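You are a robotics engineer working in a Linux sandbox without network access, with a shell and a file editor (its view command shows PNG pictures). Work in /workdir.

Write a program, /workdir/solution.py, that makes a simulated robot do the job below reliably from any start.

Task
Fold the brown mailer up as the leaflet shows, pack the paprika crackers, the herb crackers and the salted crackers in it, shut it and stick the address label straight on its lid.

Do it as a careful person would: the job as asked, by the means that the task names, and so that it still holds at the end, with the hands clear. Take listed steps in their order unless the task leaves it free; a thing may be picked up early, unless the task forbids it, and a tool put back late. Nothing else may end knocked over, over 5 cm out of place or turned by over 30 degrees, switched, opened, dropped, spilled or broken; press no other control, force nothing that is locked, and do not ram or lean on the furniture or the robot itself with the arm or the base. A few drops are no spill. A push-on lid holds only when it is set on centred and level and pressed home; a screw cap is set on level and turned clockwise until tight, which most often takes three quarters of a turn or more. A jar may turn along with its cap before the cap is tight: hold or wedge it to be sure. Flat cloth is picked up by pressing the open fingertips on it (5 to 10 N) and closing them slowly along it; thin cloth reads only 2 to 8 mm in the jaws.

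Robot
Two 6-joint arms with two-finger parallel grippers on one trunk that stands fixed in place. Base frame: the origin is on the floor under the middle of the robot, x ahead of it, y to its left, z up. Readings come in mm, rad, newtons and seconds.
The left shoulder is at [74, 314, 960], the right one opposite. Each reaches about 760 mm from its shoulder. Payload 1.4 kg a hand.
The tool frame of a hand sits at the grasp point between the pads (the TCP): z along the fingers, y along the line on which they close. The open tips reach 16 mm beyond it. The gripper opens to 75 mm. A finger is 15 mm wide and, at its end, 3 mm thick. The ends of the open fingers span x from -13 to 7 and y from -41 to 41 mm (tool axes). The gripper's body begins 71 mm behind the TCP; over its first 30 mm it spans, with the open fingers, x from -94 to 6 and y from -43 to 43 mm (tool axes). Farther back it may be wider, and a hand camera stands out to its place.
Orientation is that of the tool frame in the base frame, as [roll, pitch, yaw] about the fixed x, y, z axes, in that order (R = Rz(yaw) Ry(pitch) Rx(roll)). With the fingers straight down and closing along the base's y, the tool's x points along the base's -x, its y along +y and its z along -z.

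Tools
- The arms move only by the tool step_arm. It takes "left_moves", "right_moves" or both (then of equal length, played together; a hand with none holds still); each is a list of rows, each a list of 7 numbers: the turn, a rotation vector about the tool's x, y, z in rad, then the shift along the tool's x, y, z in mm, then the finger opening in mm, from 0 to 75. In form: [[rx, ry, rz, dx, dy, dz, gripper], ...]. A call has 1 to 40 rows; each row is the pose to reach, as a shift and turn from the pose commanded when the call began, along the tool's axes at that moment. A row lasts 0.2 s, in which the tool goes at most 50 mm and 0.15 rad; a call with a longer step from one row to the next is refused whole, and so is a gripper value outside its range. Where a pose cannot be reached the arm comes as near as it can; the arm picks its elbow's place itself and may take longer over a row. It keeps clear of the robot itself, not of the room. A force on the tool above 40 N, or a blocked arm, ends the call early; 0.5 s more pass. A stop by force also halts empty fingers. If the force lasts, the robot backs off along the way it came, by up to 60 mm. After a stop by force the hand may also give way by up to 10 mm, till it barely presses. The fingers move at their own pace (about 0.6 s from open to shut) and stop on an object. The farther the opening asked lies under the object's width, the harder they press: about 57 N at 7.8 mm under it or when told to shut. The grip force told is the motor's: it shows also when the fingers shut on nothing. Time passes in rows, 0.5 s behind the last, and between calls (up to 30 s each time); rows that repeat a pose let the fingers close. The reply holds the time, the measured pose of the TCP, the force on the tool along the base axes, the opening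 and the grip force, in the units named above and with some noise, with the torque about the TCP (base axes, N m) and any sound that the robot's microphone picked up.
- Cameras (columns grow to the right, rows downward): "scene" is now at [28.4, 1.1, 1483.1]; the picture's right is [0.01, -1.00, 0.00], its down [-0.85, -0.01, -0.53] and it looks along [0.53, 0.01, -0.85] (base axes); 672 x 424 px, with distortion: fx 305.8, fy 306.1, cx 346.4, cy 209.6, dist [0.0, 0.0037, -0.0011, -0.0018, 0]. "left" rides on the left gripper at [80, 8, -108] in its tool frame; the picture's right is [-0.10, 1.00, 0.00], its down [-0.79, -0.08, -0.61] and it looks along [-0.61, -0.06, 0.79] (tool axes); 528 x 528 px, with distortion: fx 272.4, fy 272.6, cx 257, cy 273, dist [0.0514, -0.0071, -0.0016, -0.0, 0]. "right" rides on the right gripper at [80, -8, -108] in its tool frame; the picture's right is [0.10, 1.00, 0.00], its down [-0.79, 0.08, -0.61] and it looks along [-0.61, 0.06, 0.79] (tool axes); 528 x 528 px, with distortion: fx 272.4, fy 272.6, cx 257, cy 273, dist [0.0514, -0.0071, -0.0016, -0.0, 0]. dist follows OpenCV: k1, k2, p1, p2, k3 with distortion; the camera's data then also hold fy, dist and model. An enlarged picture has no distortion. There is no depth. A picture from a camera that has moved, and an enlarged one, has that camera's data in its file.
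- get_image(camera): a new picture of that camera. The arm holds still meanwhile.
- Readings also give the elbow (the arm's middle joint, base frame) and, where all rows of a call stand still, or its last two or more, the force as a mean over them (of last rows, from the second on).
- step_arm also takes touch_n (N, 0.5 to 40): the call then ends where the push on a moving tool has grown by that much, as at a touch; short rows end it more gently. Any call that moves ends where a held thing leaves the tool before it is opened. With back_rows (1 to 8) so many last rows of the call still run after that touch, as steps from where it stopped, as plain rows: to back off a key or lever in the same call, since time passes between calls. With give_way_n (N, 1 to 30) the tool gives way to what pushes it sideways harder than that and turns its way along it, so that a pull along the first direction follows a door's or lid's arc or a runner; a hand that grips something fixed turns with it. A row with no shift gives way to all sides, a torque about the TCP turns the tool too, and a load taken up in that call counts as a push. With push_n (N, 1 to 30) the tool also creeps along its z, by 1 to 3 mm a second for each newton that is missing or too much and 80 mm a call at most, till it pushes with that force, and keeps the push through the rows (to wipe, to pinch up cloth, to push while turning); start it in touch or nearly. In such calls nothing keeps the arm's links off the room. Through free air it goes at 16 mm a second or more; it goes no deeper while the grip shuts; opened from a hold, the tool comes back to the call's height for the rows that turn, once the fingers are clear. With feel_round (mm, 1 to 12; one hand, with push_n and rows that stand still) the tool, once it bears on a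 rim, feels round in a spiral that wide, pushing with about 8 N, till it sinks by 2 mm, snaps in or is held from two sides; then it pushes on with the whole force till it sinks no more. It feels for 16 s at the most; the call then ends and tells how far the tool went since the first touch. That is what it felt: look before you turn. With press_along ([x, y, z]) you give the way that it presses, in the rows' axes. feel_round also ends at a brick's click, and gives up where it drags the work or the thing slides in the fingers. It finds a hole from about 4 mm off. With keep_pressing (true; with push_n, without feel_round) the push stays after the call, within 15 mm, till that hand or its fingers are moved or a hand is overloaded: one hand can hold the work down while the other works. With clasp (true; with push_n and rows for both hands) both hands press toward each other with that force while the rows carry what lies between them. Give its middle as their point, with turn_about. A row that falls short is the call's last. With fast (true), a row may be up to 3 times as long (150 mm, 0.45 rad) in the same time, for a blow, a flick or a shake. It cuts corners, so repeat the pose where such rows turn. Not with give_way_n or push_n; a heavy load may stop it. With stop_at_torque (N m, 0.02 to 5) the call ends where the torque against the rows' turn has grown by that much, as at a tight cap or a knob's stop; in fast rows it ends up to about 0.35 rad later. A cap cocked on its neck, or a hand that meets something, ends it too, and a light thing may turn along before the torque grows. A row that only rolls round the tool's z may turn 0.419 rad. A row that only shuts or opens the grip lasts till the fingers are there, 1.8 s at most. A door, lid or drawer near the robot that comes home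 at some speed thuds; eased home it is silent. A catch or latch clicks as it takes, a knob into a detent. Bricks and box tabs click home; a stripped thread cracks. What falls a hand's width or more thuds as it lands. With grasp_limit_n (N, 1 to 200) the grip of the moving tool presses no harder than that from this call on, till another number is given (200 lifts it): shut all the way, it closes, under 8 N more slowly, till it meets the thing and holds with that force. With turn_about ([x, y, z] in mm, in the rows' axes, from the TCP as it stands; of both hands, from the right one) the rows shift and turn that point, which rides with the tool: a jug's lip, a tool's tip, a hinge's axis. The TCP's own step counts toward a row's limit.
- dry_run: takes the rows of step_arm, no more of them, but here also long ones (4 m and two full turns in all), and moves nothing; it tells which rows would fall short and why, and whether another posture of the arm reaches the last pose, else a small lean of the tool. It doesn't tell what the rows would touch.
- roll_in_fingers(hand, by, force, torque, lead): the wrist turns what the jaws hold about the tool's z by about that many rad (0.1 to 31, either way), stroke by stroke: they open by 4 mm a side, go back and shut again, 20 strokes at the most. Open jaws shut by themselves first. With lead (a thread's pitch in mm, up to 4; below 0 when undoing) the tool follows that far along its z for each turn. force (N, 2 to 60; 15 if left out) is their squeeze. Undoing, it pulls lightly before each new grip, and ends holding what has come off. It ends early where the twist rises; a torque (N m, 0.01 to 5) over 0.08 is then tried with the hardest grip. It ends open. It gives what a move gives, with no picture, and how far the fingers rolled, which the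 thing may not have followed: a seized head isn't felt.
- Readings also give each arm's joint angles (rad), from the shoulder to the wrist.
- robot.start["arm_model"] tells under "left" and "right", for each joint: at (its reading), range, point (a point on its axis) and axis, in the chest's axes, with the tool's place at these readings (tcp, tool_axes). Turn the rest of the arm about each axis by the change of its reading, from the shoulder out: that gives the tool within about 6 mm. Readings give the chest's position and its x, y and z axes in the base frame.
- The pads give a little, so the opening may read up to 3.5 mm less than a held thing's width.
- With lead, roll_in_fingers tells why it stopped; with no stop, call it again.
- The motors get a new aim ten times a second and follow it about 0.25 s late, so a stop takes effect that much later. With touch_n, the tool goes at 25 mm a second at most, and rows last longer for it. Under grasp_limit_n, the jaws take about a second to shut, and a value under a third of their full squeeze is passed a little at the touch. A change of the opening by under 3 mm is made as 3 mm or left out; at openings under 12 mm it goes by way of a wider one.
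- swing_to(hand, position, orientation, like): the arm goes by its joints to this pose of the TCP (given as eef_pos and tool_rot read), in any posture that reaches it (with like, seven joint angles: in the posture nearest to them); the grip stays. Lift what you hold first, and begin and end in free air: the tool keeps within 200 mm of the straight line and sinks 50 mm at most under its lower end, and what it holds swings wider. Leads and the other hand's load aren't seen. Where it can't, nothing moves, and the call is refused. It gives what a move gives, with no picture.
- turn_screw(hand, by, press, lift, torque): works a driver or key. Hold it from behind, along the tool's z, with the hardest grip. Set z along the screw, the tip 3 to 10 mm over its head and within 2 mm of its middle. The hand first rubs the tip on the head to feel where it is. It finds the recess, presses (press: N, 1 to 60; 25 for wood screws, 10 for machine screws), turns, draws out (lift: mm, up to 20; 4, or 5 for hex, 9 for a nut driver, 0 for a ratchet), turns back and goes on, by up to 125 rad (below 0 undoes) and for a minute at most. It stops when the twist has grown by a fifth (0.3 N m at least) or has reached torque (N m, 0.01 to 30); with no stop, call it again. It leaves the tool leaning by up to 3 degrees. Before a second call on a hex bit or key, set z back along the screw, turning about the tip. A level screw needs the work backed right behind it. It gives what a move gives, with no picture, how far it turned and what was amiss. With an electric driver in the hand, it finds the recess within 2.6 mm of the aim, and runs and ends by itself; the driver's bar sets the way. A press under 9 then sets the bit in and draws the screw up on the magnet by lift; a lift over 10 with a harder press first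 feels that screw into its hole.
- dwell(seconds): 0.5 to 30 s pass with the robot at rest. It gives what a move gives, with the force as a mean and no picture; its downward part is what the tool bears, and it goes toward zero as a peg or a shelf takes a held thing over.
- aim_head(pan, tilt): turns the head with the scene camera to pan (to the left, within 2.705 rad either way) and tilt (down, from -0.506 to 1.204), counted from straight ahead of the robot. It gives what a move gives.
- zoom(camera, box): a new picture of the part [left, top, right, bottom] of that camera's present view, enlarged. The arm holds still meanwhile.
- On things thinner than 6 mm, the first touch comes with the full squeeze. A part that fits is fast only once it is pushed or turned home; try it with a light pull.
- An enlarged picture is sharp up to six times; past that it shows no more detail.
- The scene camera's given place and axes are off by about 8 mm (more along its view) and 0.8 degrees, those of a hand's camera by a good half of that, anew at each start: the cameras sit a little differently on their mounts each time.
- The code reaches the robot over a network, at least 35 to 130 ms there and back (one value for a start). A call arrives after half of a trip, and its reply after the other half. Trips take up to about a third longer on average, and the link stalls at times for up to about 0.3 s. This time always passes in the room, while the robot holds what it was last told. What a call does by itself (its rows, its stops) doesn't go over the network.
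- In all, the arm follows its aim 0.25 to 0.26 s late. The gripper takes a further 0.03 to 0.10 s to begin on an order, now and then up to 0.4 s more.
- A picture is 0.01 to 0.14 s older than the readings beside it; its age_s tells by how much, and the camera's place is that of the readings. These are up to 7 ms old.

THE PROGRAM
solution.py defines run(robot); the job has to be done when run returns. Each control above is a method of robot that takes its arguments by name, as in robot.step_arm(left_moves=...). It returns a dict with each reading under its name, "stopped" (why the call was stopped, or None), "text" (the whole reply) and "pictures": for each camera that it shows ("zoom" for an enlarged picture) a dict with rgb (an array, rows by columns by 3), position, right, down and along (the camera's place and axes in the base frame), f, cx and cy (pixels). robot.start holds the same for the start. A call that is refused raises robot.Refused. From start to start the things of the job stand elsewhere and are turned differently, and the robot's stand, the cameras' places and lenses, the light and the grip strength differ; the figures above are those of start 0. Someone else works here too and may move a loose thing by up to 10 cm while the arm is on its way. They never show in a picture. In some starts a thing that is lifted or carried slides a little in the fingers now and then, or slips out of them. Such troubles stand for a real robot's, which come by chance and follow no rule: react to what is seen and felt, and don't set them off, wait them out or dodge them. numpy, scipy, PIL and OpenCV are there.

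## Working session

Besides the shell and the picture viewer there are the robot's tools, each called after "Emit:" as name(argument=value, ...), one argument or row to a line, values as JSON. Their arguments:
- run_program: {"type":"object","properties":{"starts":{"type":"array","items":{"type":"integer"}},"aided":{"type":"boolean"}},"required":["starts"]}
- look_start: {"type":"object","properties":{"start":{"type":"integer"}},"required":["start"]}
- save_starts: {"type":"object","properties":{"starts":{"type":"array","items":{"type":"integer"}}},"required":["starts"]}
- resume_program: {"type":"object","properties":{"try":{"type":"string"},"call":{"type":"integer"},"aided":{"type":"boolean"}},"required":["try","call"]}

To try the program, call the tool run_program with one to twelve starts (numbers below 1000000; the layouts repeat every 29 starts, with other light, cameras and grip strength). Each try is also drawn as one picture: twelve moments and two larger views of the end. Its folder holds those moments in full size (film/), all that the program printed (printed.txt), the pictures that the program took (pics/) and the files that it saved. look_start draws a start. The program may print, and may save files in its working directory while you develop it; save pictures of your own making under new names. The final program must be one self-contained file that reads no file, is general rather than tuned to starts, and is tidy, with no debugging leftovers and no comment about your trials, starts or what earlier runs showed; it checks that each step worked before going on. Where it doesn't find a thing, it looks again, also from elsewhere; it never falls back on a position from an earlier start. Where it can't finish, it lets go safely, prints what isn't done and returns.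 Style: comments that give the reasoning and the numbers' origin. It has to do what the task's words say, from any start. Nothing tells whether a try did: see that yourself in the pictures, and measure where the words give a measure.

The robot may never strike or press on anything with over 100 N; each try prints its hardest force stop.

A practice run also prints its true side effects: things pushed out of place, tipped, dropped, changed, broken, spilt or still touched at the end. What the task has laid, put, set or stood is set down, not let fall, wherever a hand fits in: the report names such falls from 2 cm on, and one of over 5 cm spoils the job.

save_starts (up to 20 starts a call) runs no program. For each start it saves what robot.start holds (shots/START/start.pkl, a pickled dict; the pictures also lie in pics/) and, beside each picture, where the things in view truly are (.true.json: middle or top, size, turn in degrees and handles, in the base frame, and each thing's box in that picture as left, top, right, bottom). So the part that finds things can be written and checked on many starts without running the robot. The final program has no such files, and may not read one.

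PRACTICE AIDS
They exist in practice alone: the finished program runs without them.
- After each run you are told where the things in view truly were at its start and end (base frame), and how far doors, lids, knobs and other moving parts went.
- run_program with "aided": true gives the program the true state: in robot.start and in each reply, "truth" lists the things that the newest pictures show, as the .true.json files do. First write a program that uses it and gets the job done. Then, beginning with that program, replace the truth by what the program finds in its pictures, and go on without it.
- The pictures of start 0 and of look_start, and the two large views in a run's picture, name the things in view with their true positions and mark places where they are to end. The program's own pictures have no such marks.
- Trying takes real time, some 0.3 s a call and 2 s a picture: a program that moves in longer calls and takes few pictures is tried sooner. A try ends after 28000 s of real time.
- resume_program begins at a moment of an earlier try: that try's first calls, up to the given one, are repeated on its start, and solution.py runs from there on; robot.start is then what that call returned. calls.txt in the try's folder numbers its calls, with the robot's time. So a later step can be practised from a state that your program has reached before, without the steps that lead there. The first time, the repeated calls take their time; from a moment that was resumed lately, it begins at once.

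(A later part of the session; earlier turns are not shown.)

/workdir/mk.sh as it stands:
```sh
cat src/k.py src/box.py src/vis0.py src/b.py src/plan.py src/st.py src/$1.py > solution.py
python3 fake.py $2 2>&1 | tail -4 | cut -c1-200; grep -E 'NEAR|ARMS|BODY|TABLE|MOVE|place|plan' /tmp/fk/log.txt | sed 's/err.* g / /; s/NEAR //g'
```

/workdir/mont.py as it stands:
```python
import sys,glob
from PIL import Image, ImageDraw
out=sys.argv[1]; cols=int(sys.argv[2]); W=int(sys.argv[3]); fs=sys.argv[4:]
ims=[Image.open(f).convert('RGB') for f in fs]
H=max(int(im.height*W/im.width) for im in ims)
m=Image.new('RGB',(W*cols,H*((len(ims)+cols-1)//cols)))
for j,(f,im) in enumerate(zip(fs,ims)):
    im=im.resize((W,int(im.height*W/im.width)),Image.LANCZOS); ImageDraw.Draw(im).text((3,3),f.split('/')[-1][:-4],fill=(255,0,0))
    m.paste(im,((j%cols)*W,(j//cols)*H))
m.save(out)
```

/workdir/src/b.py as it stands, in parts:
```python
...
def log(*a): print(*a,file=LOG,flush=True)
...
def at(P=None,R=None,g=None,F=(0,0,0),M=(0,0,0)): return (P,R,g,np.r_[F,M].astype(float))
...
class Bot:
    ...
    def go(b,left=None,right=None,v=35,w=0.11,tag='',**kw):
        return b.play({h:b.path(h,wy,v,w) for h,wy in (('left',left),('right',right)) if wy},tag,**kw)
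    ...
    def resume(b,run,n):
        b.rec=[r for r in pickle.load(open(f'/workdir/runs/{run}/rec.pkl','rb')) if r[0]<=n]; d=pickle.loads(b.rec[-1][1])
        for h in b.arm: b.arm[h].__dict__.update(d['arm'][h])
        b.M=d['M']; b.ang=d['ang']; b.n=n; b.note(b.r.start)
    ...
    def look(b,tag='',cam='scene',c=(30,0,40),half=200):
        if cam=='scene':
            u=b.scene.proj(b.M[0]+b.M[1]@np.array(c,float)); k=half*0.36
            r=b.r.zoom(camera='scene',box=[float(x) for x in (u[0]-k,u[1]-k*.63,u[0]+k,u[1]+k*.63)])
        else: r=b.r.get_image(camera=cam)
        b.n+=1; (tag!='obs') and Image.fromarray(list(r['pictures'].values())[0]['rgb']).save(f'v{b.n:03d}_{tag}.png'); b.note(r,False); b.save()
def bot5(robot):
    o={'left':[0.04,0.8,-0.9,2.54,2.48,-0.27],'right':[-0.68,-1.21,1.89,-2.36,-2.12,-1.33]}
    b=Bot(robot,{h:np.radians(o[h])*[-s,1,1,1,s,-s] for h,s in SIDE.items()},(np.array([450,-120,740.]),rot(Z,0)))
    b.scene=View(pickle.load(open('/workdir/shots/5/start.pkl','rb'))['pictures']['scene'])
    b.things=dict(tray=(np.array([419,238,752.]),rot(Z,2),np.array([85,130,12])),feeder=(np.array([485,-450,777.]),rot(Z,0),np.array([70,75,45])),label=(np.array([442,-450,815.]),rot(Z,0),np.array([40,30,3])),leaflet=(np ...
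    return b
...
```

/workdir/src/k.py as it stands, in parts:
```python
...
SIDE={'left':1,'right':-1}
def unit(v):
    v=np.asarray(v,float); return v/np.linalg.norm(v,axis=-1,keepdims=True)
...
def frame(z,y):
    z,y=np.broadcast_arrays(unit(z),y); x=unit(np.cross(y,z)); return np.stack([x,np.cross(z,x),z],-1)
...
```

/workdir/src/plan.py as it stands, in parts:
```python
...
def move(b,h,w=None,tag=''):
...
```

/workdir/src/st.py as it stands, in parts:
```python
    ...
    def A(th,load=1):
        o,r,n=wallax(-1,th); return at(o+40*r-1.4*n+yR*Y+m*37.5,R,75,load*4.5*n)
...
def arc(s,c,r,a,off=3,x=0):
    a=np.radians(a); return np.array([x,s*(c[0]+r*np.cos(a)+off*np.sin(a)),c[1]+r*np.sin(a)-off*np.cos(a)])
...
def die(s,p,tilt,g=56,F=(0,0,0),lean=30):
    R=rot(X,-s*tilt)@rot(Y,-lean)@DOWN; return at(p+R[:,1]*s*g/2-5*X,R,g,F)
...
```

```bash
cd /workdir; cat src/st.py; cat src/e16.py
```

```text
def both(f): return {h:f(s) for h,s in SIDE.items()}
def push_out(b,to):
    R=rot(Y,-12)@DOWN; P=lambda s,x,z: np.array([x,s*188,z])
    for h,s in SIDE.items(): move(b,h,at(P(s,70,50),R,0))
    b.go(**both(lambda s:[at(P(s,70,12))]))
    b.go(**both(lambda s:[at(P(s,70,1)),at(F=[0,0,-2]),at(P(s,60,1),F=[-1.5,0,-2])]),v=3,tag='touch')
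    b.place(*to)
    b.go(**both(lambda s:[at(P(s,60,1),R,F=[-1.5,0,-2])]*2),v=12,tag='push')
    b.go(**both(lambda s:[at(P(s,68,15)),at(P(s,75,60))]))
def press(P,F): return [at(P)]+[at(P,F=[0,0,-f]) for f in np.arange(2,F+1,2.5)]
def holdpose(h,th=85,g=0,y=45,lean=30,hh=30,F=(0,0,0),M=(0,0,0),**k):
    s=SIDE[h]; return at(*wallpose(-1,th,s*y,s*lean,h=hh,var=s,**k),g,F,M)
def front_wall(b,yR=-38,t=17):
    RL=rot(X,-40)@rot(Z,-90)@DOWN; H=np.array([14,45,3.])
    R=rot(Y,-t)@rot(X,28)@rot(Z,90)@DOWN; m=R[:,1]*np.sign(R[0,1]); dn=rot(Y,-t)@-Z
    def B(th,f=0.,gap=0):
        o,r,n=wallax(-1,th); return at(o+57.5*r-1.4*n+yR*Y+dn*24+m*(37.5-gap),R,75,n*3.5*min(th/12,1)-f*r)
    def A(th,load=1):
        o,r,n=wallax(-1,th); return at(o+40*r-1.4*n+yR*Y+m*37.5,R,75,load*4.5*n)
    L=lambda f: at(F=[-f,0,-15])
    move(b,'left',at(H+Z*50,RL,50)); move(b,'right',at(B(0,0,12)[0]-dn*55,R,75))
    b.go(left=[at(H+Z*10)],right=[B(0,0,12)],v=15)
    b.go(left=press(H,15),v=3,tag='hold')
    b.go(right=[B(0),B(0,2),B(0,4),B(0,6),B(0,7)],left=[L(f) for f in (0,0,0,0,1,2,3)],v=4,tag='press')
    b.go(right=[B(th,f) for th,f in ((4,7),(8,7),(14,6.5))],v=4,tag='lift')
    b.go(right=[B(th,f) for th,f in ((22,5.5),(30,4.5))],v=4,tag='lift')
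    b.go(right=[B(th,f) for th,f in ((45,2.5),(60,1))],left=[L(2)],v=5,tag='lift')
    b.go(right=[A(th) for th in (75,90,105,120,135)],v=8,tag='crease')
    b.go(right=[A(th,0) for th in (120,105,90,78)],left=[L(0)],tag='back')
    b.go(right=[holdpose('right',82,g) for g in (30,0,0,0,0,0)],v=10,tag='shut')
    b.go(left=[at(H),at(H+[0,30,60])],v=15); b.ang['fw']=82
def carry(b,h,to):
    P,R=b.aim(h); b.place(*to); b.go(**{h:[at(P,R)]},v=15,w=.05,tag='carried')
def take_wall(b,h,**k):
    move(b,h,holdpose(h,80,36,back=50,**k)); b.go(**{h:[holdpose(h,80,36,**k)]+[holdpose(h,82,0,**k)]*5+[holdpose(h,85,**k)]},v=12,tag='take wall'); b.ang['fw']=85
def bear(b,h,F=10): b.go(**{h:[at(F=[0,0,-f]) for f in np.arange(2.5,F+1,2.5)]},tag='bear')
def let_go(b,h,back=50,g=30):
    P,R=b.aim(h); b.go(**{h:[at(P,R)]*2+[at(P,R,g)]*3+[at(P-back*R[:,2])]},v=20)
def crank_plan(b,e,psi,ths,var=-1,h=26,a=18):
    BE=np.arange(-40,61,5.); L=np.array([0,8,16,24.]); cost=[]
    for th in ths:
        PR=[earpose(e,th,be,psi,var,h=h,a=a) for be in BE]; P=np.array([p for p,_ in PR])[:,None]+L[:,None]*Z; R=np.array([r for _,r in PR])[:,None]
        q,sl=reach(b,'left',P,R); cost.append(np.abs(BE)[:,None]+L*(1 if th<115 else 10)+30*np.maximum(0,8-roomgap(b,1,q,3)[0])+3000*np.maximum(0,.1-sl))
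    S=np.array([(x,y) for x in BE for y in L]); T=((S[:,None]-S)**2).sum(-1)*.1; tot=cost[0].ravel(); back=[]
    for c in cost[1:]: t=tot[:,None]+T; back.append(t.argmin(0)); tot=t.min(0)+c.ravel()
    i=[tot.argmin()]
    for k in back[::-1]: i.append(k[i[-1]])
    log('plan',tot.min(),S[i[::-1]].T.tolist())
    return S[i[::-1]]
def back_wall(b,psi=30,roll=14,top=132):
    o=wallax(-1,0)[0]; piv=np.array([0,-222,0.]); up=lambda w,k: moved(w,rot(X,roll*k),piv)
    ep=lambda k,th,g,be=5,**kw: up(moved(at(*earpose(1,th,be,psi,-1,h=30,a=20,**kw),g),rot(Y,5*k),o),k)
    poses=[('right',up(holdpose('right',75),1)),('left',ep(1,0,56,back=60)),('right',holdpose('right')),('left',ep(0,45,0,15)),('left',moved(ep(0,90,0,0),np.eye(3),t=15*Z)),('left',moved(ep(0,top,0,-8),np.eye(3),t=10*Z))]
    carry(b,'right',best_place(b,poses,dict(fw=80),range(0,41,5),pairs=[(0,1),(2,3)]))
    H=at(*b.aim('right')); observe(b)
    H=at(*b.aim('right')); b.go(right=[up(moved(H,rot(Y,-7),o),1)],tag='roll')
    move(b,'left',ep(1,0,56,back=60)); b.go(left=[ep(1,0,56)],v=12,tag='fork'); b.look('fork',cam='left')
    b.go(left=[ep(1,0,0)]*5,tag='shut')
    b.go(left=[ep(k,45-45*k,0,10-5*k) for k in (.75,.5,.25,0)],right=[up(H,k) for k in (.75,.5,.25,0)],tag='down'); b.ang['bw']=45
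    let_go(b,'right'); move(b,'right')
    ths=np.r_[np.arange(45,top-5,10.),top]; S=crank_plan(b,1,psi,ths,h=30,a=20)
    def w(th,g=0,m=0.2,**k):
        be,lift=[np.interp(th,ths,S[:,i]) for i in (0,1)]; P,R=earpose(1,th,be,psi,-1,h=30,a=20,**k)
        return at(P+Z*lift,R,g,[0,0,-1.5*(lift<4)],[0,-m,0])
    b.go(left=[w(t) for t in ths[1:]],tag='crank'); b.look('top')
    b.go(left=[w(t,m=0) for t in np.linspace(top,75,6)[1:]],tag='back'); let_go(b,'left',70,26); b.ang['bw']=70
    move(b,'left'); observe(b)
def flap_in(b,h,name,r,a,top=155):
    s=SIDE[h]; flat=('base',)+tuple(n+k for n in 'lr' if b.ang.get(n+'ow',0)<10 for k in ('ow','wt','iw')); ang=dict(b.ang)
    def tip(be,off=5):
        R,t=fold({**ang,name:be})[name]; p=R@[r,s*a,-off]+t; p[2]=max(p[2],15); return p
    def pts(be):
        A={**ang,name:be}; R,t=fold(A)[name]; return np.vstack([cloud(A,skip=(name,)+flat),(CLOUD[name]+[0,0,10])@R.T+t])
    BE=[0,25,50,75,100,120,140,top,130,100]
    st=[(tip(0,26)+[0,s*40,40],0,pts(0)),(tip(0,24),0,pts(0))]+[(tip(be),0,pts(be)) for be in BE]+[(tip(85,18),0,pts(80)),(tip(85,18)+[0,s*30,30],0,pts(80))]
    W=[at(x[0],R,0) for x,R in zip(st,route(b,h,st))]
    move(b,h,W[0]); b.go(**{h:W[1:2]},v=12); b.go(**{h:W[2:10]},v=12,tag='top'); b.go(**{h:W[10:]},v=20,tag='away'); b.ang[name]=80
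def arc(s,c,r,a,off=3,x=0):
    a=np.radians(a); return np.array([x,s*(c[0]+r*np.cos(a)+off*np.sin(a)),c[1]+r*np.sin(a)-off*np.cos(a)])
def ears(b,h,extra=()):
    s=SIDE[h]; o=other(h); take_wall(b,o)
    poses=[(o,holdpose(o))]+[(h,at([x,s*y,z],ori(s*az,t,s*sp),0)) for x,y,z,az,t,sp in ((80,173,60,80,40,10),(75,133,20,80,45,10),(35,70,25,135,55,25),(-70,133,20,120,55,-80),(-30,65,20,85,55,-90))]
    carry(b,o,best_place(b,poses+list(extra),b.ang,range(-30,31,10),pairs=[(0,3),(0,5)])); bear(b,o)
    for e in (1,-1): observe(b); flap_in(b,h,h[0]+'fb'[e>0]+'e',e*74.5,133)
def under(s,y,z): return at([0,s*y,z],rot(X,-s*48)@rot(Y,-15)@DOWN,0)
def lift_flap(b,h,roll=9,piv=130,back=True):
    s=SIDE[h]; o=other(h); H=at(*b.aim(o)); A=lambda a,off=5: at(arc(s,(98.2,1.4),102,a,off))
    move(b,h,under(s,255,95)); b.go(**{o:[moved(H,rot(X,s*roll),np.array([0,-s*piv,0]))]},tag='roll')
    b.go(**{h:[under(s,240,50),under(s,200,14)]},v=20,tag='under')
    b.go(**{h:[A(a) for a in (15,25,35)],o:[H,at(F=[0,0,-3]),at(F=[0,0,-6])]},v=20,tag='35')
    b.go(**{h:[A(a) for a in (45,60,75,90)]},v=15,tag='90')
    b.go(**{h:[A(a) for a in (75,60,45,35)]+[under(s,225,70)]},v=25,tag='back'); b.ang[h[0]+'ow']=40
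def barpose(s,th,f=0,up=0):
    o,r,n=wallax(1,th); p=o+45*r+45*n; return at([0,s*74,p[2]+up],rot(X,-s*48)@rot(Z,-s*90)@DOWN,np.clip(2*p[0]-5,0,75),[0,0,-f])
def bars(b,h,F=10):
    s=SIDE[h]; move(b,h,barpose(s,55,0,45)); b.go(**{h:[barpose(s,55,0,8)]})
    b.go(**{h:[barpose(s,th,f) for th,f in ((55,0),(60,1),(65,2),(70,2.5),(75,3),(80,3.5),(85,4),(90,5),(92,F),(92,F))]},v=3,tag='bars'); b.look('bars')
def lidpose(h,th,g=0,F=(0,0,0),back=0):
    s=SIDE[h]; P,R=wallpose(1,th,s*72,s*62,h=105,var=s); R=rot(Y,-max(0,78-th))@R; return at(P-back*R[:,2],R,g,F)
def take_lid(b,h):
    th=b.ang['bw']; move(b,h,lidpose(h,th,70,back=90)); b.go(**{h:[lidpose(h,th,70)]},v=20); b.go(**{h:[lidpose(h,th,0)]*5},tag='lid')
    w=lidpose(h,th); o=wallax(1,max(th,78)); o=w[0]-105*o[1]; o[1]=0
    b.go(**{h:[moved(at(*w[:3],[0,0,-f]),rot(Y,-k*(91-max(th,78))),o,wallax(1,0)[0]-o) for k,f in ((.3,2),(.6,4),(1,6),(1,8))]},v=5,tag='upright'); b.ang['bw']=90
def die(s,p,tilt,g=56,F=(0,0,0),lean=30):
    R=rot(X,-s*tilt)@rot(Y,-lean)@DOWN; return at(p+R[:,1]*s*g/2-5*X,R,g,F)
def roll_over(b,h):
    s=SIDE[h]; P=lambda y,z: np.array([0,s*y,z]); A=lambda a,tilt,g,off=3: die(s,arc(s,(98.2,1.4),102,a,off),tilt,g,lean=15+15*min(a,90)/90)
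    a0=b.ang[h[0]+'ow']; move(b,h,die(s,P(245,70),48,0,lean=15)); b.go(**{h:[die(s,P(230,30),48,0,lean=15),A(a0-10,48,0)]},v=20)
    b.go(**{h:[A(a,t,g) for a,t,g in ((35,45,0),(50,40,0),(62,35,14),(70,35,28),(78,35,42),(86,35,56),(92,35,56))]},v=15,tag='90')
    B=lambda a,tilt: die(s,arc(s,(96,60),45,90+a),tilt,F=-2.5*P(np.cos(np.radians(a)),np.sin(np.radians(a))))
    b.go(**{h:[B(a,35-a*.25) for a in (15,30,45,60)]},v=10,tag='60')
    b.go(**{h:[B(a,35-a*.25) for a in (75,90,100)]},v=8,tag='flat'); b.look('flat',cam=h)
    K=lambda y,z,tilt,out=102: die(s,P(y,z),tilt,(out-y)/np.cos(np.radians(tilt)),(0,0,-2))
    b.go(**{h:[K(54,46,8,106),K(59,36,5,104),K(65,26,2)]},v=5,tag='down'); b.look('down',cam=h)
    b.go(**{h:[K(y,z,0) for y,z in ((69,22),(73,19),(77,16),(81,14),(85,13))]},v=5,tag='close'); b.look('close',cam=h)
    b.go(**{h:[at(P(95,13)-5*X,g=11)]*5},tag='11'); b.look('11',cam=h)
    b.go(**{h:[at(P(95,13)-5*X,g=0)]*8},tag='squeeze'); b.look('squeeze',cam=h)
def first_side(b):
    ears(b,'right'); let_go(b,'left'); move(b,'left'); move(b,'right'); observe(b)
    ears(b,'left',[('left',under(1,240,50)),('left',under(1,200,14)),('right',lidpose('right',62)),('left',die(1,np.array([0,65,30]),0,37))])
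    lift_flap(b,'left'); b.go(right=[holdpose('right',90)]); let_go(b,'right'); observe(b)
    take_lid(b,'right'); observe(b); roll_over(b,'left')
def nudge(b,h):
    s=SIDE[h]; R=rot(X,-s*25)@rot(Y,-15)@rot(Z,-s*90)@DOWN
    def w(th,off=4.5,up=0):
        o,r,n=wallax(-1,th); return at(o+40*r-off*n+s*50*Y+up*Z,R,0)
    move(b,h,w(60,10,50)); b.go(**{h:[w(60,10)]},v=12); b.go(**{h:[w(t) for t in (70,80,90,95)]},v=5,tag='nudge'); b.go(**{h:[w(t) for t in (85,75,65)]+[w(60,10,50)]},v=5,tag='nudged'); b.look('obs',cam=h); log(b.ang)
def run(robot):
    b=bot5(robot); b.resume('046_start5',117)
    nudge(b,'left'); roll_over(b,'left'); P=lambda y,z: np.array([-5,y,z])
    b.go(left=[at(g=40)]*4+[at(P(94,90))],v=10,tag='off'); b.look('off'); b.look('off',cam='left'); log(b.ang)
```

View /workdir/pics/leaf.png

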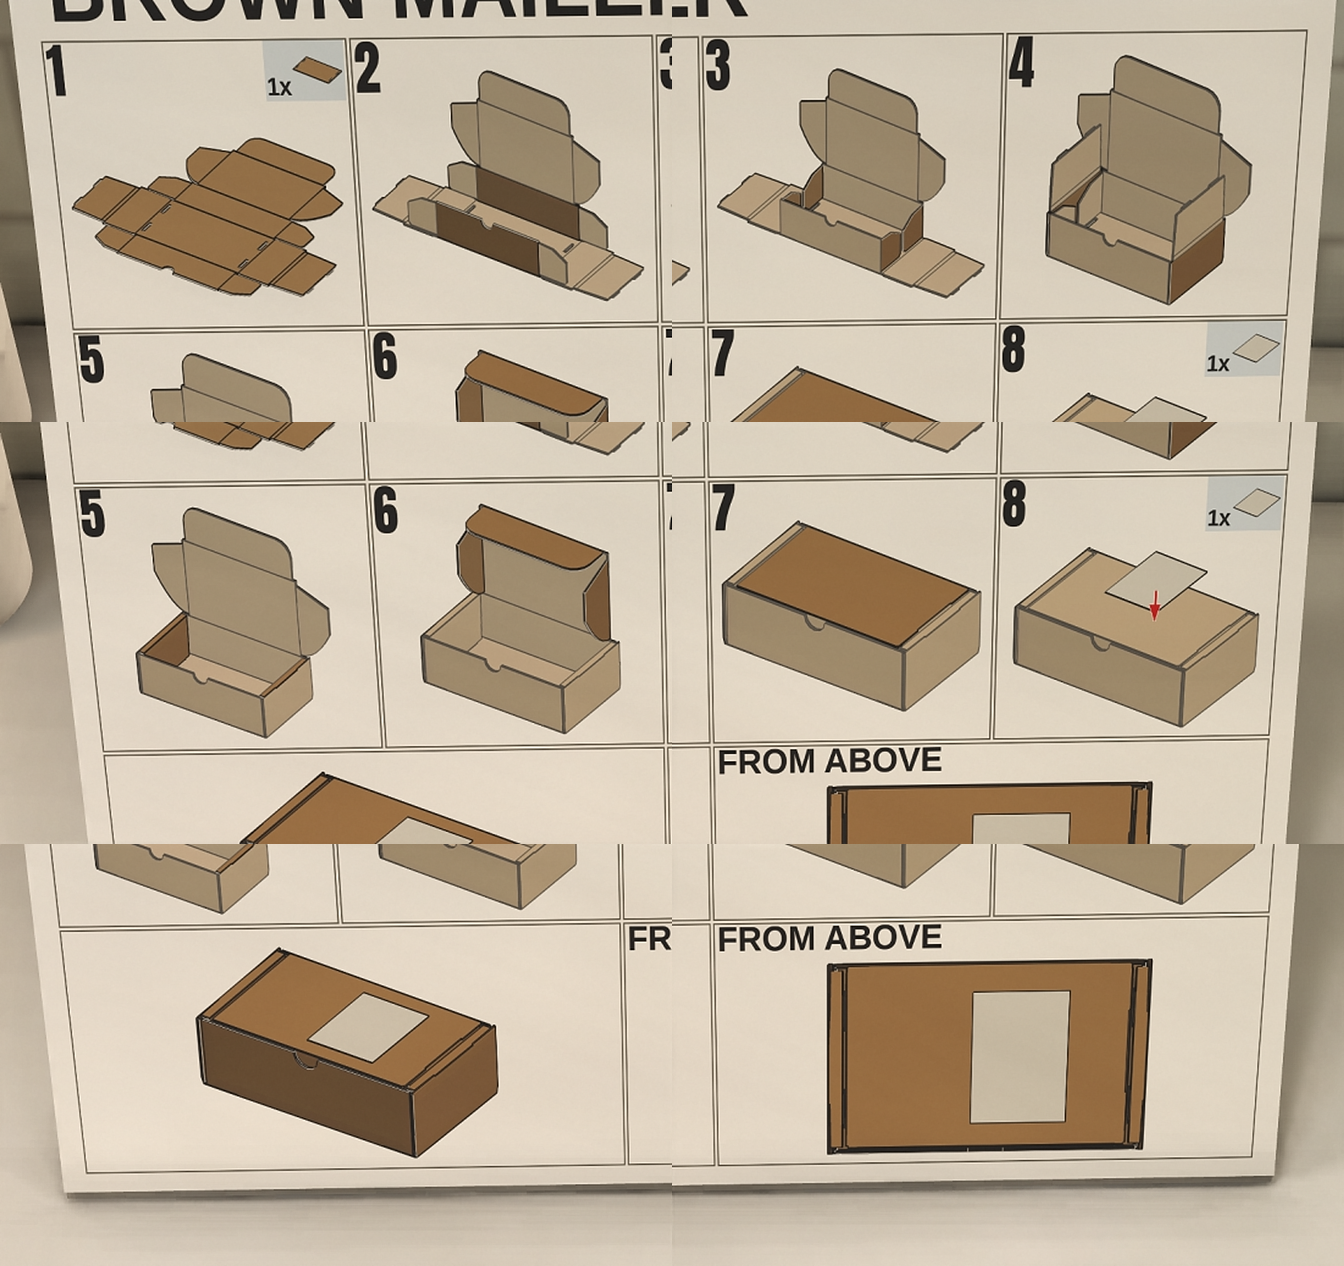

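```bash
cd /workdir; ls runs/050_start5 runs/050_start5/film runs/050_start5/pics; cat runs/050_start5/log.txt | cut -c1-220; cat runs/050_start5/printed.txt | tail -30; cat fake.py
```

```text
runs/050_start5:
calls.txt
film
film.png
log.txt
pics
printed.txt
rec.pkl
solution.py
v128_flat.png
v130_down.png
v132_close.png
v134_11.png
v136_squeeze.png
v138_off.png
v139_off.png

runs/050_start5/film:
00_245s.png
01_245s.png
02_259s.png
03_259s.png
04_259s.png
05_259s.png
06_274s.png
07_274s.png
08_274s.png
09_274s.png
10_284s.png
11_284s.png

runs/050_start5/pics:
158_zoom.json
158_zoom.png
164_left.json
164_left.png
170_left.json
170_left.png
173_left.json
173_left.png
175_left.json
175_left.png
177_left.json
177_left.png
179_left.json
179_left.png
181_zoom.json
181_zoom.png
182_left.json
182_left.png
        box [0 0 1] yaw -6 tilt 0 bw=87 l=3 lbe=78 lfe=70 liw=1 low=28 lwt=1 rbe=-1 rlw=-1
120 nudge t=255 l err [-8.3  0.2 -1.6] [-0.1  1.6 -0.6] F [-3  1  0] M [ 2 -7  1] g 0.0
        box [-1  0  1] yaw -5 tilt 0 bw=87 fw=86 l=3 lbe=78 lfe=69 low=18 lwt=1 rbe=-1 rfe=71 rlw=-1
121 nudged t=259 l err [ 2.1 -1.4  3. ] [-0.6 -0.6 -0.1] F [ 0  0 -1] M [-1 -2 -5] g 0.0
        box [-1  0  2] yaw -5 tilt 0 bw=87 fw=80 l=3 lfe=70 low=27 rbe=-1 rfe=71 rlw=-1 row=1
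{'fw': 80.5, 'bw': 87.1, 'riw': 1.2, 'rfe': 71.4, 'rwt': 1.1, 'row': 0.7, 'rlw': -1.3, 'rbe': -0.9, 'l': 3.3, 'tf': -0.0, 'lfe': 69.8, 'low': 27.3, 'lwt': 1.0, 'lbe': 78.1, 'liw': 1.1, 'llw': 0.5}
125 90 t=268 l err [1.3 0.7 1. ] [ 0.  -0.2  0.2] F [-2  1  1] M [1 3 2] g 55.9
        box [-1  0  2] yaw -5 tilt 0 bw=87 l=4 lbe=90 lfe=90 liw=4 low=90 lwt=5 rbe=-1 rlw=-1
126 60 t=270 l err [-1.3  1.4 -0.8] [-0.3  0.3 -0.2] F [-2  3  2] M [-3 -1 -4] g 55.9
        box [-2 -1  1] yaw -5 tilt 0 bw=87 l=4 lbe=90 lfe=96 liw=13 low=90 lwt=50 rbe=-1
127 flat t=272 l err [-1.   4.8  1.1] [0.7 0.2 0.1] F [0 1 2] M [-12  -3   0] g 55.9
        box [-2 -1  1] yaw -5 tilt 0 fw=74 l=4 lbe=90 lfe=98 liw=52 low=90 lwt=56 rbe=-1
129 down t=274 l err [ 2.1 -2.9 12. ] [-0.4 -0.9 -0.3] F [-3  2  9] M [-9 -1 -3] g 35.5
        box [-2 -1  1] yaw -5 tilt 0 bw=87 l=4 lbe=90 lfe=93 liw=93 low=90 lwt=42 rbe=-1
131 close t=276 l err [ 4.2 -5.2 22.1] [-0.9 -1.4  0.5] F [-6  2 16] M [-27   2  30] g 22.4
        box [-2 -1  1] yaw -5 tilt 0 bw=87 l=3 lbe=90 lfe=89 liw=115 low=90 lwt=37 rbe=-1
133 11 t=278 l err [ 5.6 -4.9 23. ] [-1.2 -1.6  0.9] F [-5  3 12] M [-12  11  21] g 18.6
        box [-1 -1  1] yaw -5 tilt 0 bw=88 l=3 lbe=90 lfe=90 liw=117 low=90 lwt=40 rbe=-1 rlw=-1
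135 squeeze t=280 l err [ 5.7 -4.1 22.9] [-1.1 -1.7  0.9] F [-6  3 11] M [-12   8  19] g 17.2
        box [-1 -1  1] yaw -5 tilt 0 bw=88 l=3 lbe=90 lfe=90 liw=117 low=90 lwt=43 rbe=-1 rlw=-1
137 off t=284 l err [ 1.2 -2.6  0.7] [-0.7 -0.5 -0. ] F [-1  0 -1] M [-3 -1  1] g 39.9
        box [-2 -1  1] yaw -5 tilt 0 bw=87 l=3 lbe=84 lfe=76 liw=67 low=51 lwt=29 rbe=-1
{'fw': 73.6, 'bw': 87.4, 'riw': 1.2, 'rfe': 71.4, 'rwt': 1.1, 'row': 0.7, 'rlw': -0.5, 'rbe': -0.8, 'l': 3.0, 'tf': -0.0, 'lfe': 76.3, 'low': 50.6, 'lwt': 28.6, 'lbe': 84.5, 'liw': 67.3, 'llw': 0.4}
import sys,os,pickle,numpy as np,runpy
os.makedirs('/tmp/fk',exist_ok=True); os.chdir('/tmp/fk')
g=runpy.run_path('/workdir/solution.py'); G=g['run'].__globals__
class Fake:
    Refused=Exception
    def __init__(s): s.start=pickle.load(open('/workdir/shots/%s/start.pkl'%(sys.argv[1] if len(sys.argv)>1 else 5),'rb'))
    def __getattr__(s,k): return lambda **kw: dict(s.start,text='',stopped=None,truth=[],pictures=dict(s.start['pictures'],zoom=s.start['pictures']['scene']))
B=G['Bot']; B.fake=1; q0=B.q
B.q=lambda s,h: s.arm[h].qd if hasattr(s.arm[h],'qd') else q0(s,h)
B.look=lambda s,*a,**k: None
g['run'](Fake()); print('plan ok')
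```

```bash
cd /workdir; python3 mont.py pics/a.png 3 520 runs/050_start5/v128_flat.png runs/050_start5/v130_down.png runs/050_start5/v132_close.png runs/050_start5/v136_squeeze.png runs/050_start5/v138_off.png runs/050_start5/film/11_284s.png; cat runs/048_start5/log.txt | cut -c1-200 | tail -40; cat runs/049_start5/log.txt | cut -c1-200 | tail
```

```text
        box [-2 -1  1] yaw -5 tilt 0 bw=87 l=4 lbe=90 lfe=90 liw=117 low=90 lwt=41 rbe=-1
135 wait t=267 l err [ 3.6 -4.   8.3] [-1.6 -1.   0.8] F [-1  0  2] M [-9  6 16] g 15.7
        box [-2 -1  1] yaw -5 tilt 0 bw=87 l=4 lbe=90 lfe=90 liw=117 low=90 lwt=45 rbe=-1
75.5 45.5 117.1
137 wait t=271 l err [ 3.8 -0.9  8. ] [-0.9 -1.2  0.6] F [0 0 0] M [29 -3 20] g 8.5
        box [-2 -1  2] yaw -5 tilt 0 fw=79 l=4 lbe=90 lfe=90 liw=124 low=90 lwt=53 rbe=-1
79.2 53.3 123.9
139 wait t=274 l err [ 3.9 -0.7  7.9] [-0.8 -1.2  0.5] F [ 0 -1  0] M [47  6 22] g 8.3
        box [-2 -1  2] yaw -5 tilt 0 fw=80 l=4 lbe=90 lfe=90 liw=123 low=90 lwt=55 rbe=-1 rlw=-1
80.5 54.7 123.4
141 deeper t=277 l err [ 7.  -5.5  6.5] [-1.2 -1.7  0. ] F [ 1 -1  1] M [1 1 3] g 28.3
        box [-2 -1  1] yaw -5 tilt 0 bw=87 l=3 lbe=89 lfe=89 liw=113 low=89 lwt=44 rbe=-1 rlw=-1
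142 wait t=280 l err [7.3 0.5 5.5] [ 0.1 -1.8  0.5] F [ 1 -1  0] M [24 -3 17] g 8.2
        box [-2 -1  2] yaw -5 tilt 0 bw=87 l=3 lbe=90 lfe=90 liw=122 low=90 lwt=57 rbe=-1 rlw=-1
80.5 57.0 122.3
144 wait t=284 l err [7.2 0.5 5.5] [ 0.1 -1.8  0.5] F [ 1 -2 -1] M [21 -4 20] g 8.2
        box [-2 -1  2] yaw -5 tilt 0 bw=87 l=3 lbe=90 lfe=90 liw=122 low=90 lwt=57 rbe=-1 rlw=-1
80.5 57.4 122.0
146 wait t=288 l err [7.2 0.5 5.5] [ 0.  -1.7  0.5] F [ 1 -2  0] M [16 -1 17] g 8.2
        box [-2  0  2] yaw -5 tilt 0 bw=87 l=3 lbe=90 lfe=90 liw=122 low=90 lwt=58 rbe=-1 rlw=-1
80.5 57.7 121.8
148 wait t=292 l err [7.2 0.5 5.5] [ 0.  -1.7  0.5] F [ 1 -1  1] M [16 -5 15] g 8.2
        box [-2  0  2] yaw -5 tilt 0 bw=87 l=3 lbe=90 lfe=90 liw=122 low=90 lwt=58 rbe=-1 rlw=-1
80.5 57.9 121.6
156 light t=307 l err [-0.4 -0.4 -1.6] [-0.1 -0.2  0.7] F [ 0  1 -1] M [4 2 8] g 9.0
        box [-7 -2  7] yaw -4 tilt 6 fw=82 l=5 lbe=90 lfe=90 liw=120 low=90 lwt=59 rbe=-1
157 drag t=310 l err [-7.   1.3 -1. ] [0.1 1.2 0.4] F [ 0 -1 15] M [ 6 -5 14] g 9.2
        box [-8 -1  1] yaw -5 tilt 0 fw=82 l=-3 lbe=90 lfe=90 liw=119 low=90 lwt=61 rbe=-1
158 rest t=311 l err [-2.8  0.9  2.5] [-0.   0.2  0.5] F [-2  1  4] M [-3  1  7] g 9.0
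        box [-8 -1  1] yaw -5 tilt 0 fw=82 l=-3 lbe=90 lfe=90 liw=119 low=90 lwt=61 rbe=-1
81.7 60.8 118.8
160 off t=315 l err [ 1.2 -2.5  3.9] [-0.6 -0.6  0.2] F [ 0  0 -1] M [-3  2 -3] g 40.0
        box [-8 -1  2] yaw -4 tilt 0 bw=87 l=2 lbe=84 lfe=79 liw=74 low=51 lwt=34 rbe=-1
{'fw': 81.7, 'bw': 86.8, 'riw': 1.2, 'rfe': 71.4, 'rwt': 1.1, 'row': 0.7, 'rlw': -0.3, 'rbe': -0.8, 'l': 2.3, 'tf': -0.0, 'lfe': 79.0, 'low': 51.1, 'lwt': 33.6, 'lbe': 84.1, 'liw': 73.5, 'llw': 0.2}
```

View /workdir/pics/a.png

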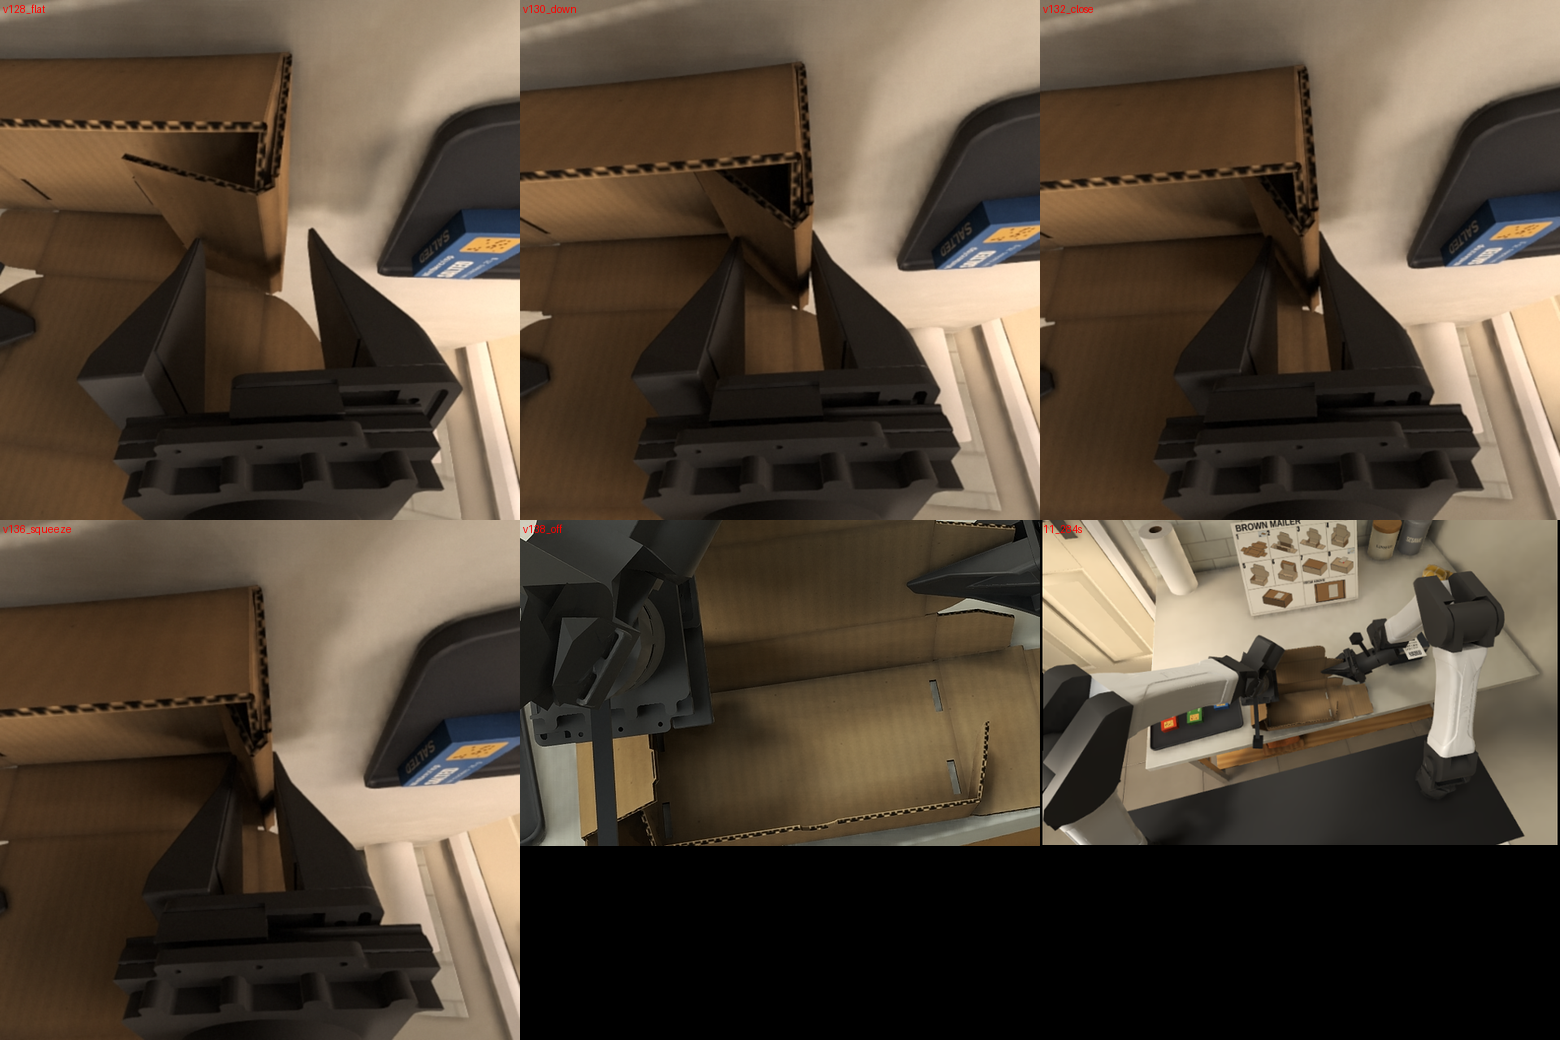

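```bash
cd /workdir; grep -B1 -E '(fw|bw)=1[3-9][0-9]' runs/*/log.txt runs/*/printed.txt | cut -c1-230 | head -70
```

```text
runs/030_start5/log.txt-35 crank145 t=56 l err [-3.1 -0.  10.6] [-0.7  2.5  0.1] F [-2  3  7] M [ -1 -68  15] g 2.2
runs/030_start5/log.txt:        box [-2 -2  9] yaw 11 tilt 7 bw=7 fw=140 lbe=1 lfe=-5 llw=1
runs/030_start5/log.txt-36 crank165 t=58 l err [ 4.2 -5.7 33.1] [-4.4  2.1  0.4] F [-2  3 12] M [  -4 -106   27] g 2.3
runs/030_start5/log.txt:        box [ 5 -8 22] yaw 12 tilt 21 bw=21 fw=145 lbe=1 lfe=-16 llw=1 low=3
--
runs/033_start5/log.txt-57 crank135 t=94 l err [-3.5 -8.3  9.1] [-2.1 -0.6 -1.8] F [0 0 2] M [-12  15   8] g 2.1
runs/033_start5/log.txt:        box [  5 -16   1] yaw 17 tilt 0 bw=135 fw=80 l=-1 lbe=-3 lfe=-1 llw=-10
runs/033_start5/log.txt-58 crank152 t=96 l err [ -0.1 -15.2  27.7] [-5.5 -1.4 -1.6] F [-1  2  7] M [  5  56 -15] g 2.2
runs/033_start5/log.txt:        box [ 10 -24  14] yaw 16 tilt 13 bw=139 fw=80 lbe=-5 lfe=-1 llw=-10 low=2
--
runs/037_start5/log.txt-66 top150 t=110 r err [-4.9  0.3 -0.8] [-0.2  1.1  0. ] F [-4  1  6] M [ 0 -1  1] g 0.0
runs/037_start5/log.txt:        box [4 0 1] yaw 22 tilt 0 bw=70 fw=138 lbe=1 lfe=-4 rbe=-1 rfe=-6
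--
runs/037_start5/log.txt-72 top178 t=124 r err [4.4 4.5 7.2] [ 0.4 -0.9  0.3] F [-5  0 18] M [  3 -23   2] g 0.0
runs/037_start5/log.txt:        box [33  1  1] yaw 30 tilt 0 bw=69 fw=141 lbe=1 lfe=-6 rfe=-7 rwt=1
runs/037_start5/log.txt:        box [33  1  1] yaw 30 tilt 0 bw=69 fw=143 lbe=1 lfe=-14 rfe=-14 rwt=1
--
runs/038_start5/log.txt:        box [  5 -16   1] yaw 17 tilt 0 bw=135 fw=80 l=-1 lbe=-3 lfe=-1 llw=-10
runs/038_start5/log.txt:        box [  5 -16   1] yaw 17 tilt 0 bw=135 fw=80 l=-1 lbe=-3 lfe=-1 llw=-10
--
runs/038_start5/log.txt-64 top t=126 l err [-1.7 -9.  11.8] [-2.6 -0.2 -1.1] F [-1  0  2] M [-10   9 -10] g 2.0
runs/038_start5/log.txt:        box [  7 -18   1] yaw 16 tilt 0 bw=135 fw=79 l=-1 lbe=-2 lfe=-1
runs/038_start5/log.txt:        box [  7 -18   1] yaw 17 tilt 0 bw=135 fw=79 l=-1 lbe=-2 lfe=-1
--
runs/038_start5/log.txt-71 top t=178 l err [-1.  -9.7 13.7] [-2.8 -0.2 -1.4] F [-1  0  1] M [-7  9 -6] g 1.8
runs/038_start5/log.txt:        box [ 12 -20   1] yaw 18 tilt 0 bw=135 fw=79 lbe=-3 lfe=-1
runs/038_start5/log.txt:        box [ 12 -20   1] yaw 18 tilt 0 bw=135 fw=79 lbe=-3 lfe=-1
runs/038_start5/log.txt:        box [ 12 -20   1] yaw 18 tilt 0 bw=135 fw=79 lbe=-3 lfe=-1
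--
runs/038_start5/log.txt-79 top t=260 l err [-1.9 -9.6 12.1] [-2.6 -0.1 -1.3] F [ 0 -1  2] M [-9 10 -6] g 1.8
runs/038_start5/log.txt:        box [  7 -23   1] yaw 17 tilt 0 bw=134 fw=79 lbe=-2 lfe=-1
```

```bash
cd /workdir; cat > src/e17.py <<'E'
def two(s,A,B,z,F=(0,0,0)):
    m=np.array([1,s,1.]); A,B=np.array(A)*m,np.array(B)*m; y=unit(B-A); z=np.array(z)*m; R=frame(z-y*(y@z),s*y); g=min(75,np.linalg.norm(B-A))
    return at(A+y*g/2,R,g,np.array(F)*m)
def twist_over(b,h):
    s=SIDE[h]; P=lambda y,z: np.array([0,s*y,z]); A=lambda a,tilt,g,off=3: die(s,arc(s,(98.2,1.4),102,a,off),tilt,g,lean=15+15*min(a,90)/90)
    a0=b.ang[h[0]+'ow']; move(b,h,die(s,P(245,70),48,0,lean=15)); b.go(**{h:[die(s,P(230,30),48,0,lean=15),A(a0-10,48,0)]},v=20)
    b.go(**{h:[A(a,t,g) for a,t,g in ((35,45,0),(50,40,0),(62,35,14),(70,35,28),(78,35,42),(86,35,56),(92,35,56))]},v=15,tag='90')
    def T(a,x,B,z,fx=0): return two(s,arc(1,(96,60),45,90+a,x=x),B,z,[fx,-2.5*np.cos(np.radians(a)),-2.5*np.sin(np.radians(a))])
    b.go(**{h:[T(15,-15,(-50,142,68),(.5,-.5,-.7)),T(30,-22,(-76,115,65),(.5,-.4,-.7)),T(45,-26,(-87,92,57),(.5,-.3,-.8)),T(60,-26,(-87,80,46),(.5,-.25,-.8))]},v=10,tag='60')
    b.go(**{h:[T(62,7,(-54,80,46),(.5,-.25,-.8),2.5)]},v=8,tag='push'); b.look('push',cam=h)
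    b.go(**{h:[T(80,7,(-54,80,42),(.4,-.2,-.8),2.5),T(100,7,(-54,80,38),(.3,-.1,-.9),2.5)]},v=8,tag='flat'); b.look('flat',cam=h)
    b.go(**{h:[T(100,-12,(-78,82,40),(.3,-.1,-.9)),T(100,-15,(-66,106,42),(.4,-.1,-.9)),T(100,-12,(-36,121,42),(.5,-.15,-.85)),T(100,-5,(-5,110,45),(.5,-.15,-.85))]},v=12,tag='round'); b.look('round',cam=h)
    K=lambda y,z,tilt,out=102: die(s,P(y,z),tilt,(out-y)/np.cos(np.radians(tilt)),(0,0,-2))
    b.go(**{h:[K(54,46,8,106),K(59,36,5,104),K(65,26,2)]},v=5,tag='down'); b.look('down',cam=h)
    b.go(**{h:[K(y,z,0) for y,z in ((69,22),(73,19),(77,16),(81,14),(85,13))]},v=5,tag='close'); b.look('close',cam=h)
    b.go(**{h:[at(P(95,13)-5*X,g=7)]*8},tag='7'); b.look('7',cam=h); log(b.ang)
def run(robot):
    b=bot5(robot); b.resume('046_start5',117)
    twist_over(b,'left'); P=lambda y,z: np.array([-5,y,z])
    b.go(left=[at(g=3)]*8,tag='3'); b.look('3',cam='left'); log(b.ang)
    b.go(left=[at(g=40)]*4+[at(P(94,90))],v=10,tag='off'); b.look('off'); b.look('off',cam='left'); log(b.ang)
E
bash mk.sh e17
```

```text
plan ok
120 90 t=0 l  75.0 l:liw -2@0
122 push t=0 l  75.0 l:fw -3@3 l:lfe -2@3
123 flat t=0 l  75.0 l:fw -2@1 l:lfe -3@2
124 round t=0 l  75.0 l:fw -1@0 l:lfe -1@12
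125 down t=0 l  75.0 l:lfe -3@5 l:lbe 3@5
126 close t=0 l  75.0 l:lfe -4@4 l:lbe 1@4 l:low 5@4
127 7 t=0 l  75.0 l:lfe -4@0 l:lbe 1@0 l:low 5@0
128 3 t=0 l  75.0 l:lfe -4@0 l:lbe 2@0 l:low 6@0
129 off t=0 l  75.0 l:lfe 2@6 l:low -1@0
```

Emit:
resume_program(
  try="046_start5",
  call=117,
  aided=true,
)

```text
start 5: the program ran to its end; ended at 277 s after 21 calls; force stops 0; side effects: mailer lid is still touched; mailer right dust is still touched; mailer left front ear is still touched; mailer left inner is still touched; picture: runs/051_start5/film.png
truly, at the start (base frame, mm): brown mailer middle [450.0, -120.0, 741.0], turned -90.0 degrees; paprika crackers middle [415.0, 313.0, 753.0], turned -174.0 degrees; brown mailer inside top [454.0, -120.0, 743.0], turned -90.0 degrees; herb crackers middle [419.0, 238.0, 753.0], turned 179.0 degrees; salted crackers middle [422.0, 163.0, 753.0], turned -175.0 degrees; address label middle [442.0, -450.0, 815.0], turned -90.0 degrees; brown mailer right front ear middle [366.0, -240.0, 741.0], turned to -0.0 degrees (shut 90.0, open 0.0); brown mailer front wall middle [365.0, -120.0, 741.0], turned to 0.0 degrees (shut 90.0, open 0.0); brown mailer right outer wall middle [450.0, -248.0, 741.0], turned to -0.0 degrees (shut 90.0, open 0.0); brown mailer right wall top middle [450.0, -280.0, 741.0], turned to 0.0 degrees (shut 90.0, open 0.0); brown mailer right inner wall middle [450.0, -312.0, 741.0], turned to 0.0 degrees (shut 90.0, open 0.0); brown mailer left front ear middle [366.0, 0.0, 741.0], turned to -0.0 degrees (shut 90.0, open 0.0); brown mailer right back ear middle [534.0, -240.0, 741.0], turned to 0.0 degrees (shut 90.0, open 0.0); brown mailer back wall middle [536.0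, -120.0, 741.0], turned to -0.0 degrees (shut 90.0, open 0.0); brown mailer left outer wall middle [450.0, 8.0, 741.0], turned to -0.0 degrees (shut 90.0, open 0.0); brown mailer left wall top middle [450.0, 40.0, 741.0], turned to 0.0 degrees (shut 90.0, open 0.0)
truly, at the end (base frame, mm): brown mailer middle [370.0, -61.0, 754.0], turned -102.0 degrees; paprika crackers middle [415.0, 313.0, 753.0], turned -175.0 degrees; brown mailer inside top [374.0, -62.0, 754.0], turned -102.0 degrees; herb crackers middle [419.0, 238.0, 753.0], turned 178.0 degrees; salted crackers middle [447.0, 159.0, 753.0], turned 176.0 degrees; address label middle [442.0, -450.0, 815.0], turned -90.0 degrees; brown mailer right lid wing middle [419.0, -182.0, 854.0], turned to -9.1 degrees (shut 90.0, open 0.0); brown mailer left front ear middle [349.0, 53.0, 799.0], turned to 62.3 degrees (shut 90.0, open 0.0); brown mailer left inner wall middle [409.0, 45.0, 822.0], turned to 19.8 degrees (shut 90.0, open 0.0); brown mailer right back ear middle [405.0, -191.0, 768.0], turned to -0.9 degrees (shut 90.0, open 0.0); brown mailer left wall top middle [409.0, 68.0, 800.0], turned to 66.6 degrees (shut 90.0, open 0.0); brown mailer left outer wall middle [400.0, 52.0, 775.0], turned to 50.1 degrees (shut 90.0, open 0.0); brown mailer lid middle [439.0, -76.0, 853.0], turned to 12.5 degrees (shut 90.0, open 0.0); brown mailer front wall middle [306.0, -47.0, 792.0], turned to 55.6 degrees (shut 90.0, open 0.0); brown mailer left back ear middle [428.0, 26.0, 774.0], turned to 85.3 degrees (shut 90.0, open 0.0); brown mailer back wall middle [431.0, -74.0, 770.0], turned to 88.5 degrees (shut 90.0, open 0.0)
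truly, parts that move: brown mailer right front ear turns from 90 (shut) to 0 (open) degrees: -0 at the start, -0 to 71.4 on the way, 71.4 at the end; brown mailer front wall turns from 90 (shut) to 0 (open) degrees: 0 at the start, 0 to 79.8 on the way, 55.6 at the end; brown mailer right outer wall turns from 90 (shut) to 0 (open) degrees: -0 at the start, -0 to 0.7 on the way, 0.7 at the end; brown mailer right wall top turns from 90 (shut) to 0 (open) degrees: 0 at the start, 0 to 0 on the way, 0 at the end; brown mailer right inner wall turns from 90 (shut) to 0 (open) degrees: 0 at the start, 0 to 0 on the way, 0 at the end; brown mailer left front ear turns from 90 (shut) to 0 (open) degrees: -0 at the start, -0 to 95.2 on the way, 62.3 at the end; brown mailer right back ear turns from 90 (shut) to 0 (open) degrees: 0 at the start, -0.9 to 0 on the way, -0.9 at the end; brown mailer back wall turns from 90 (shut) to 0 (open) degrees: -0 at the start, -0 to 92.4 on the way, 88.5 at the end
```

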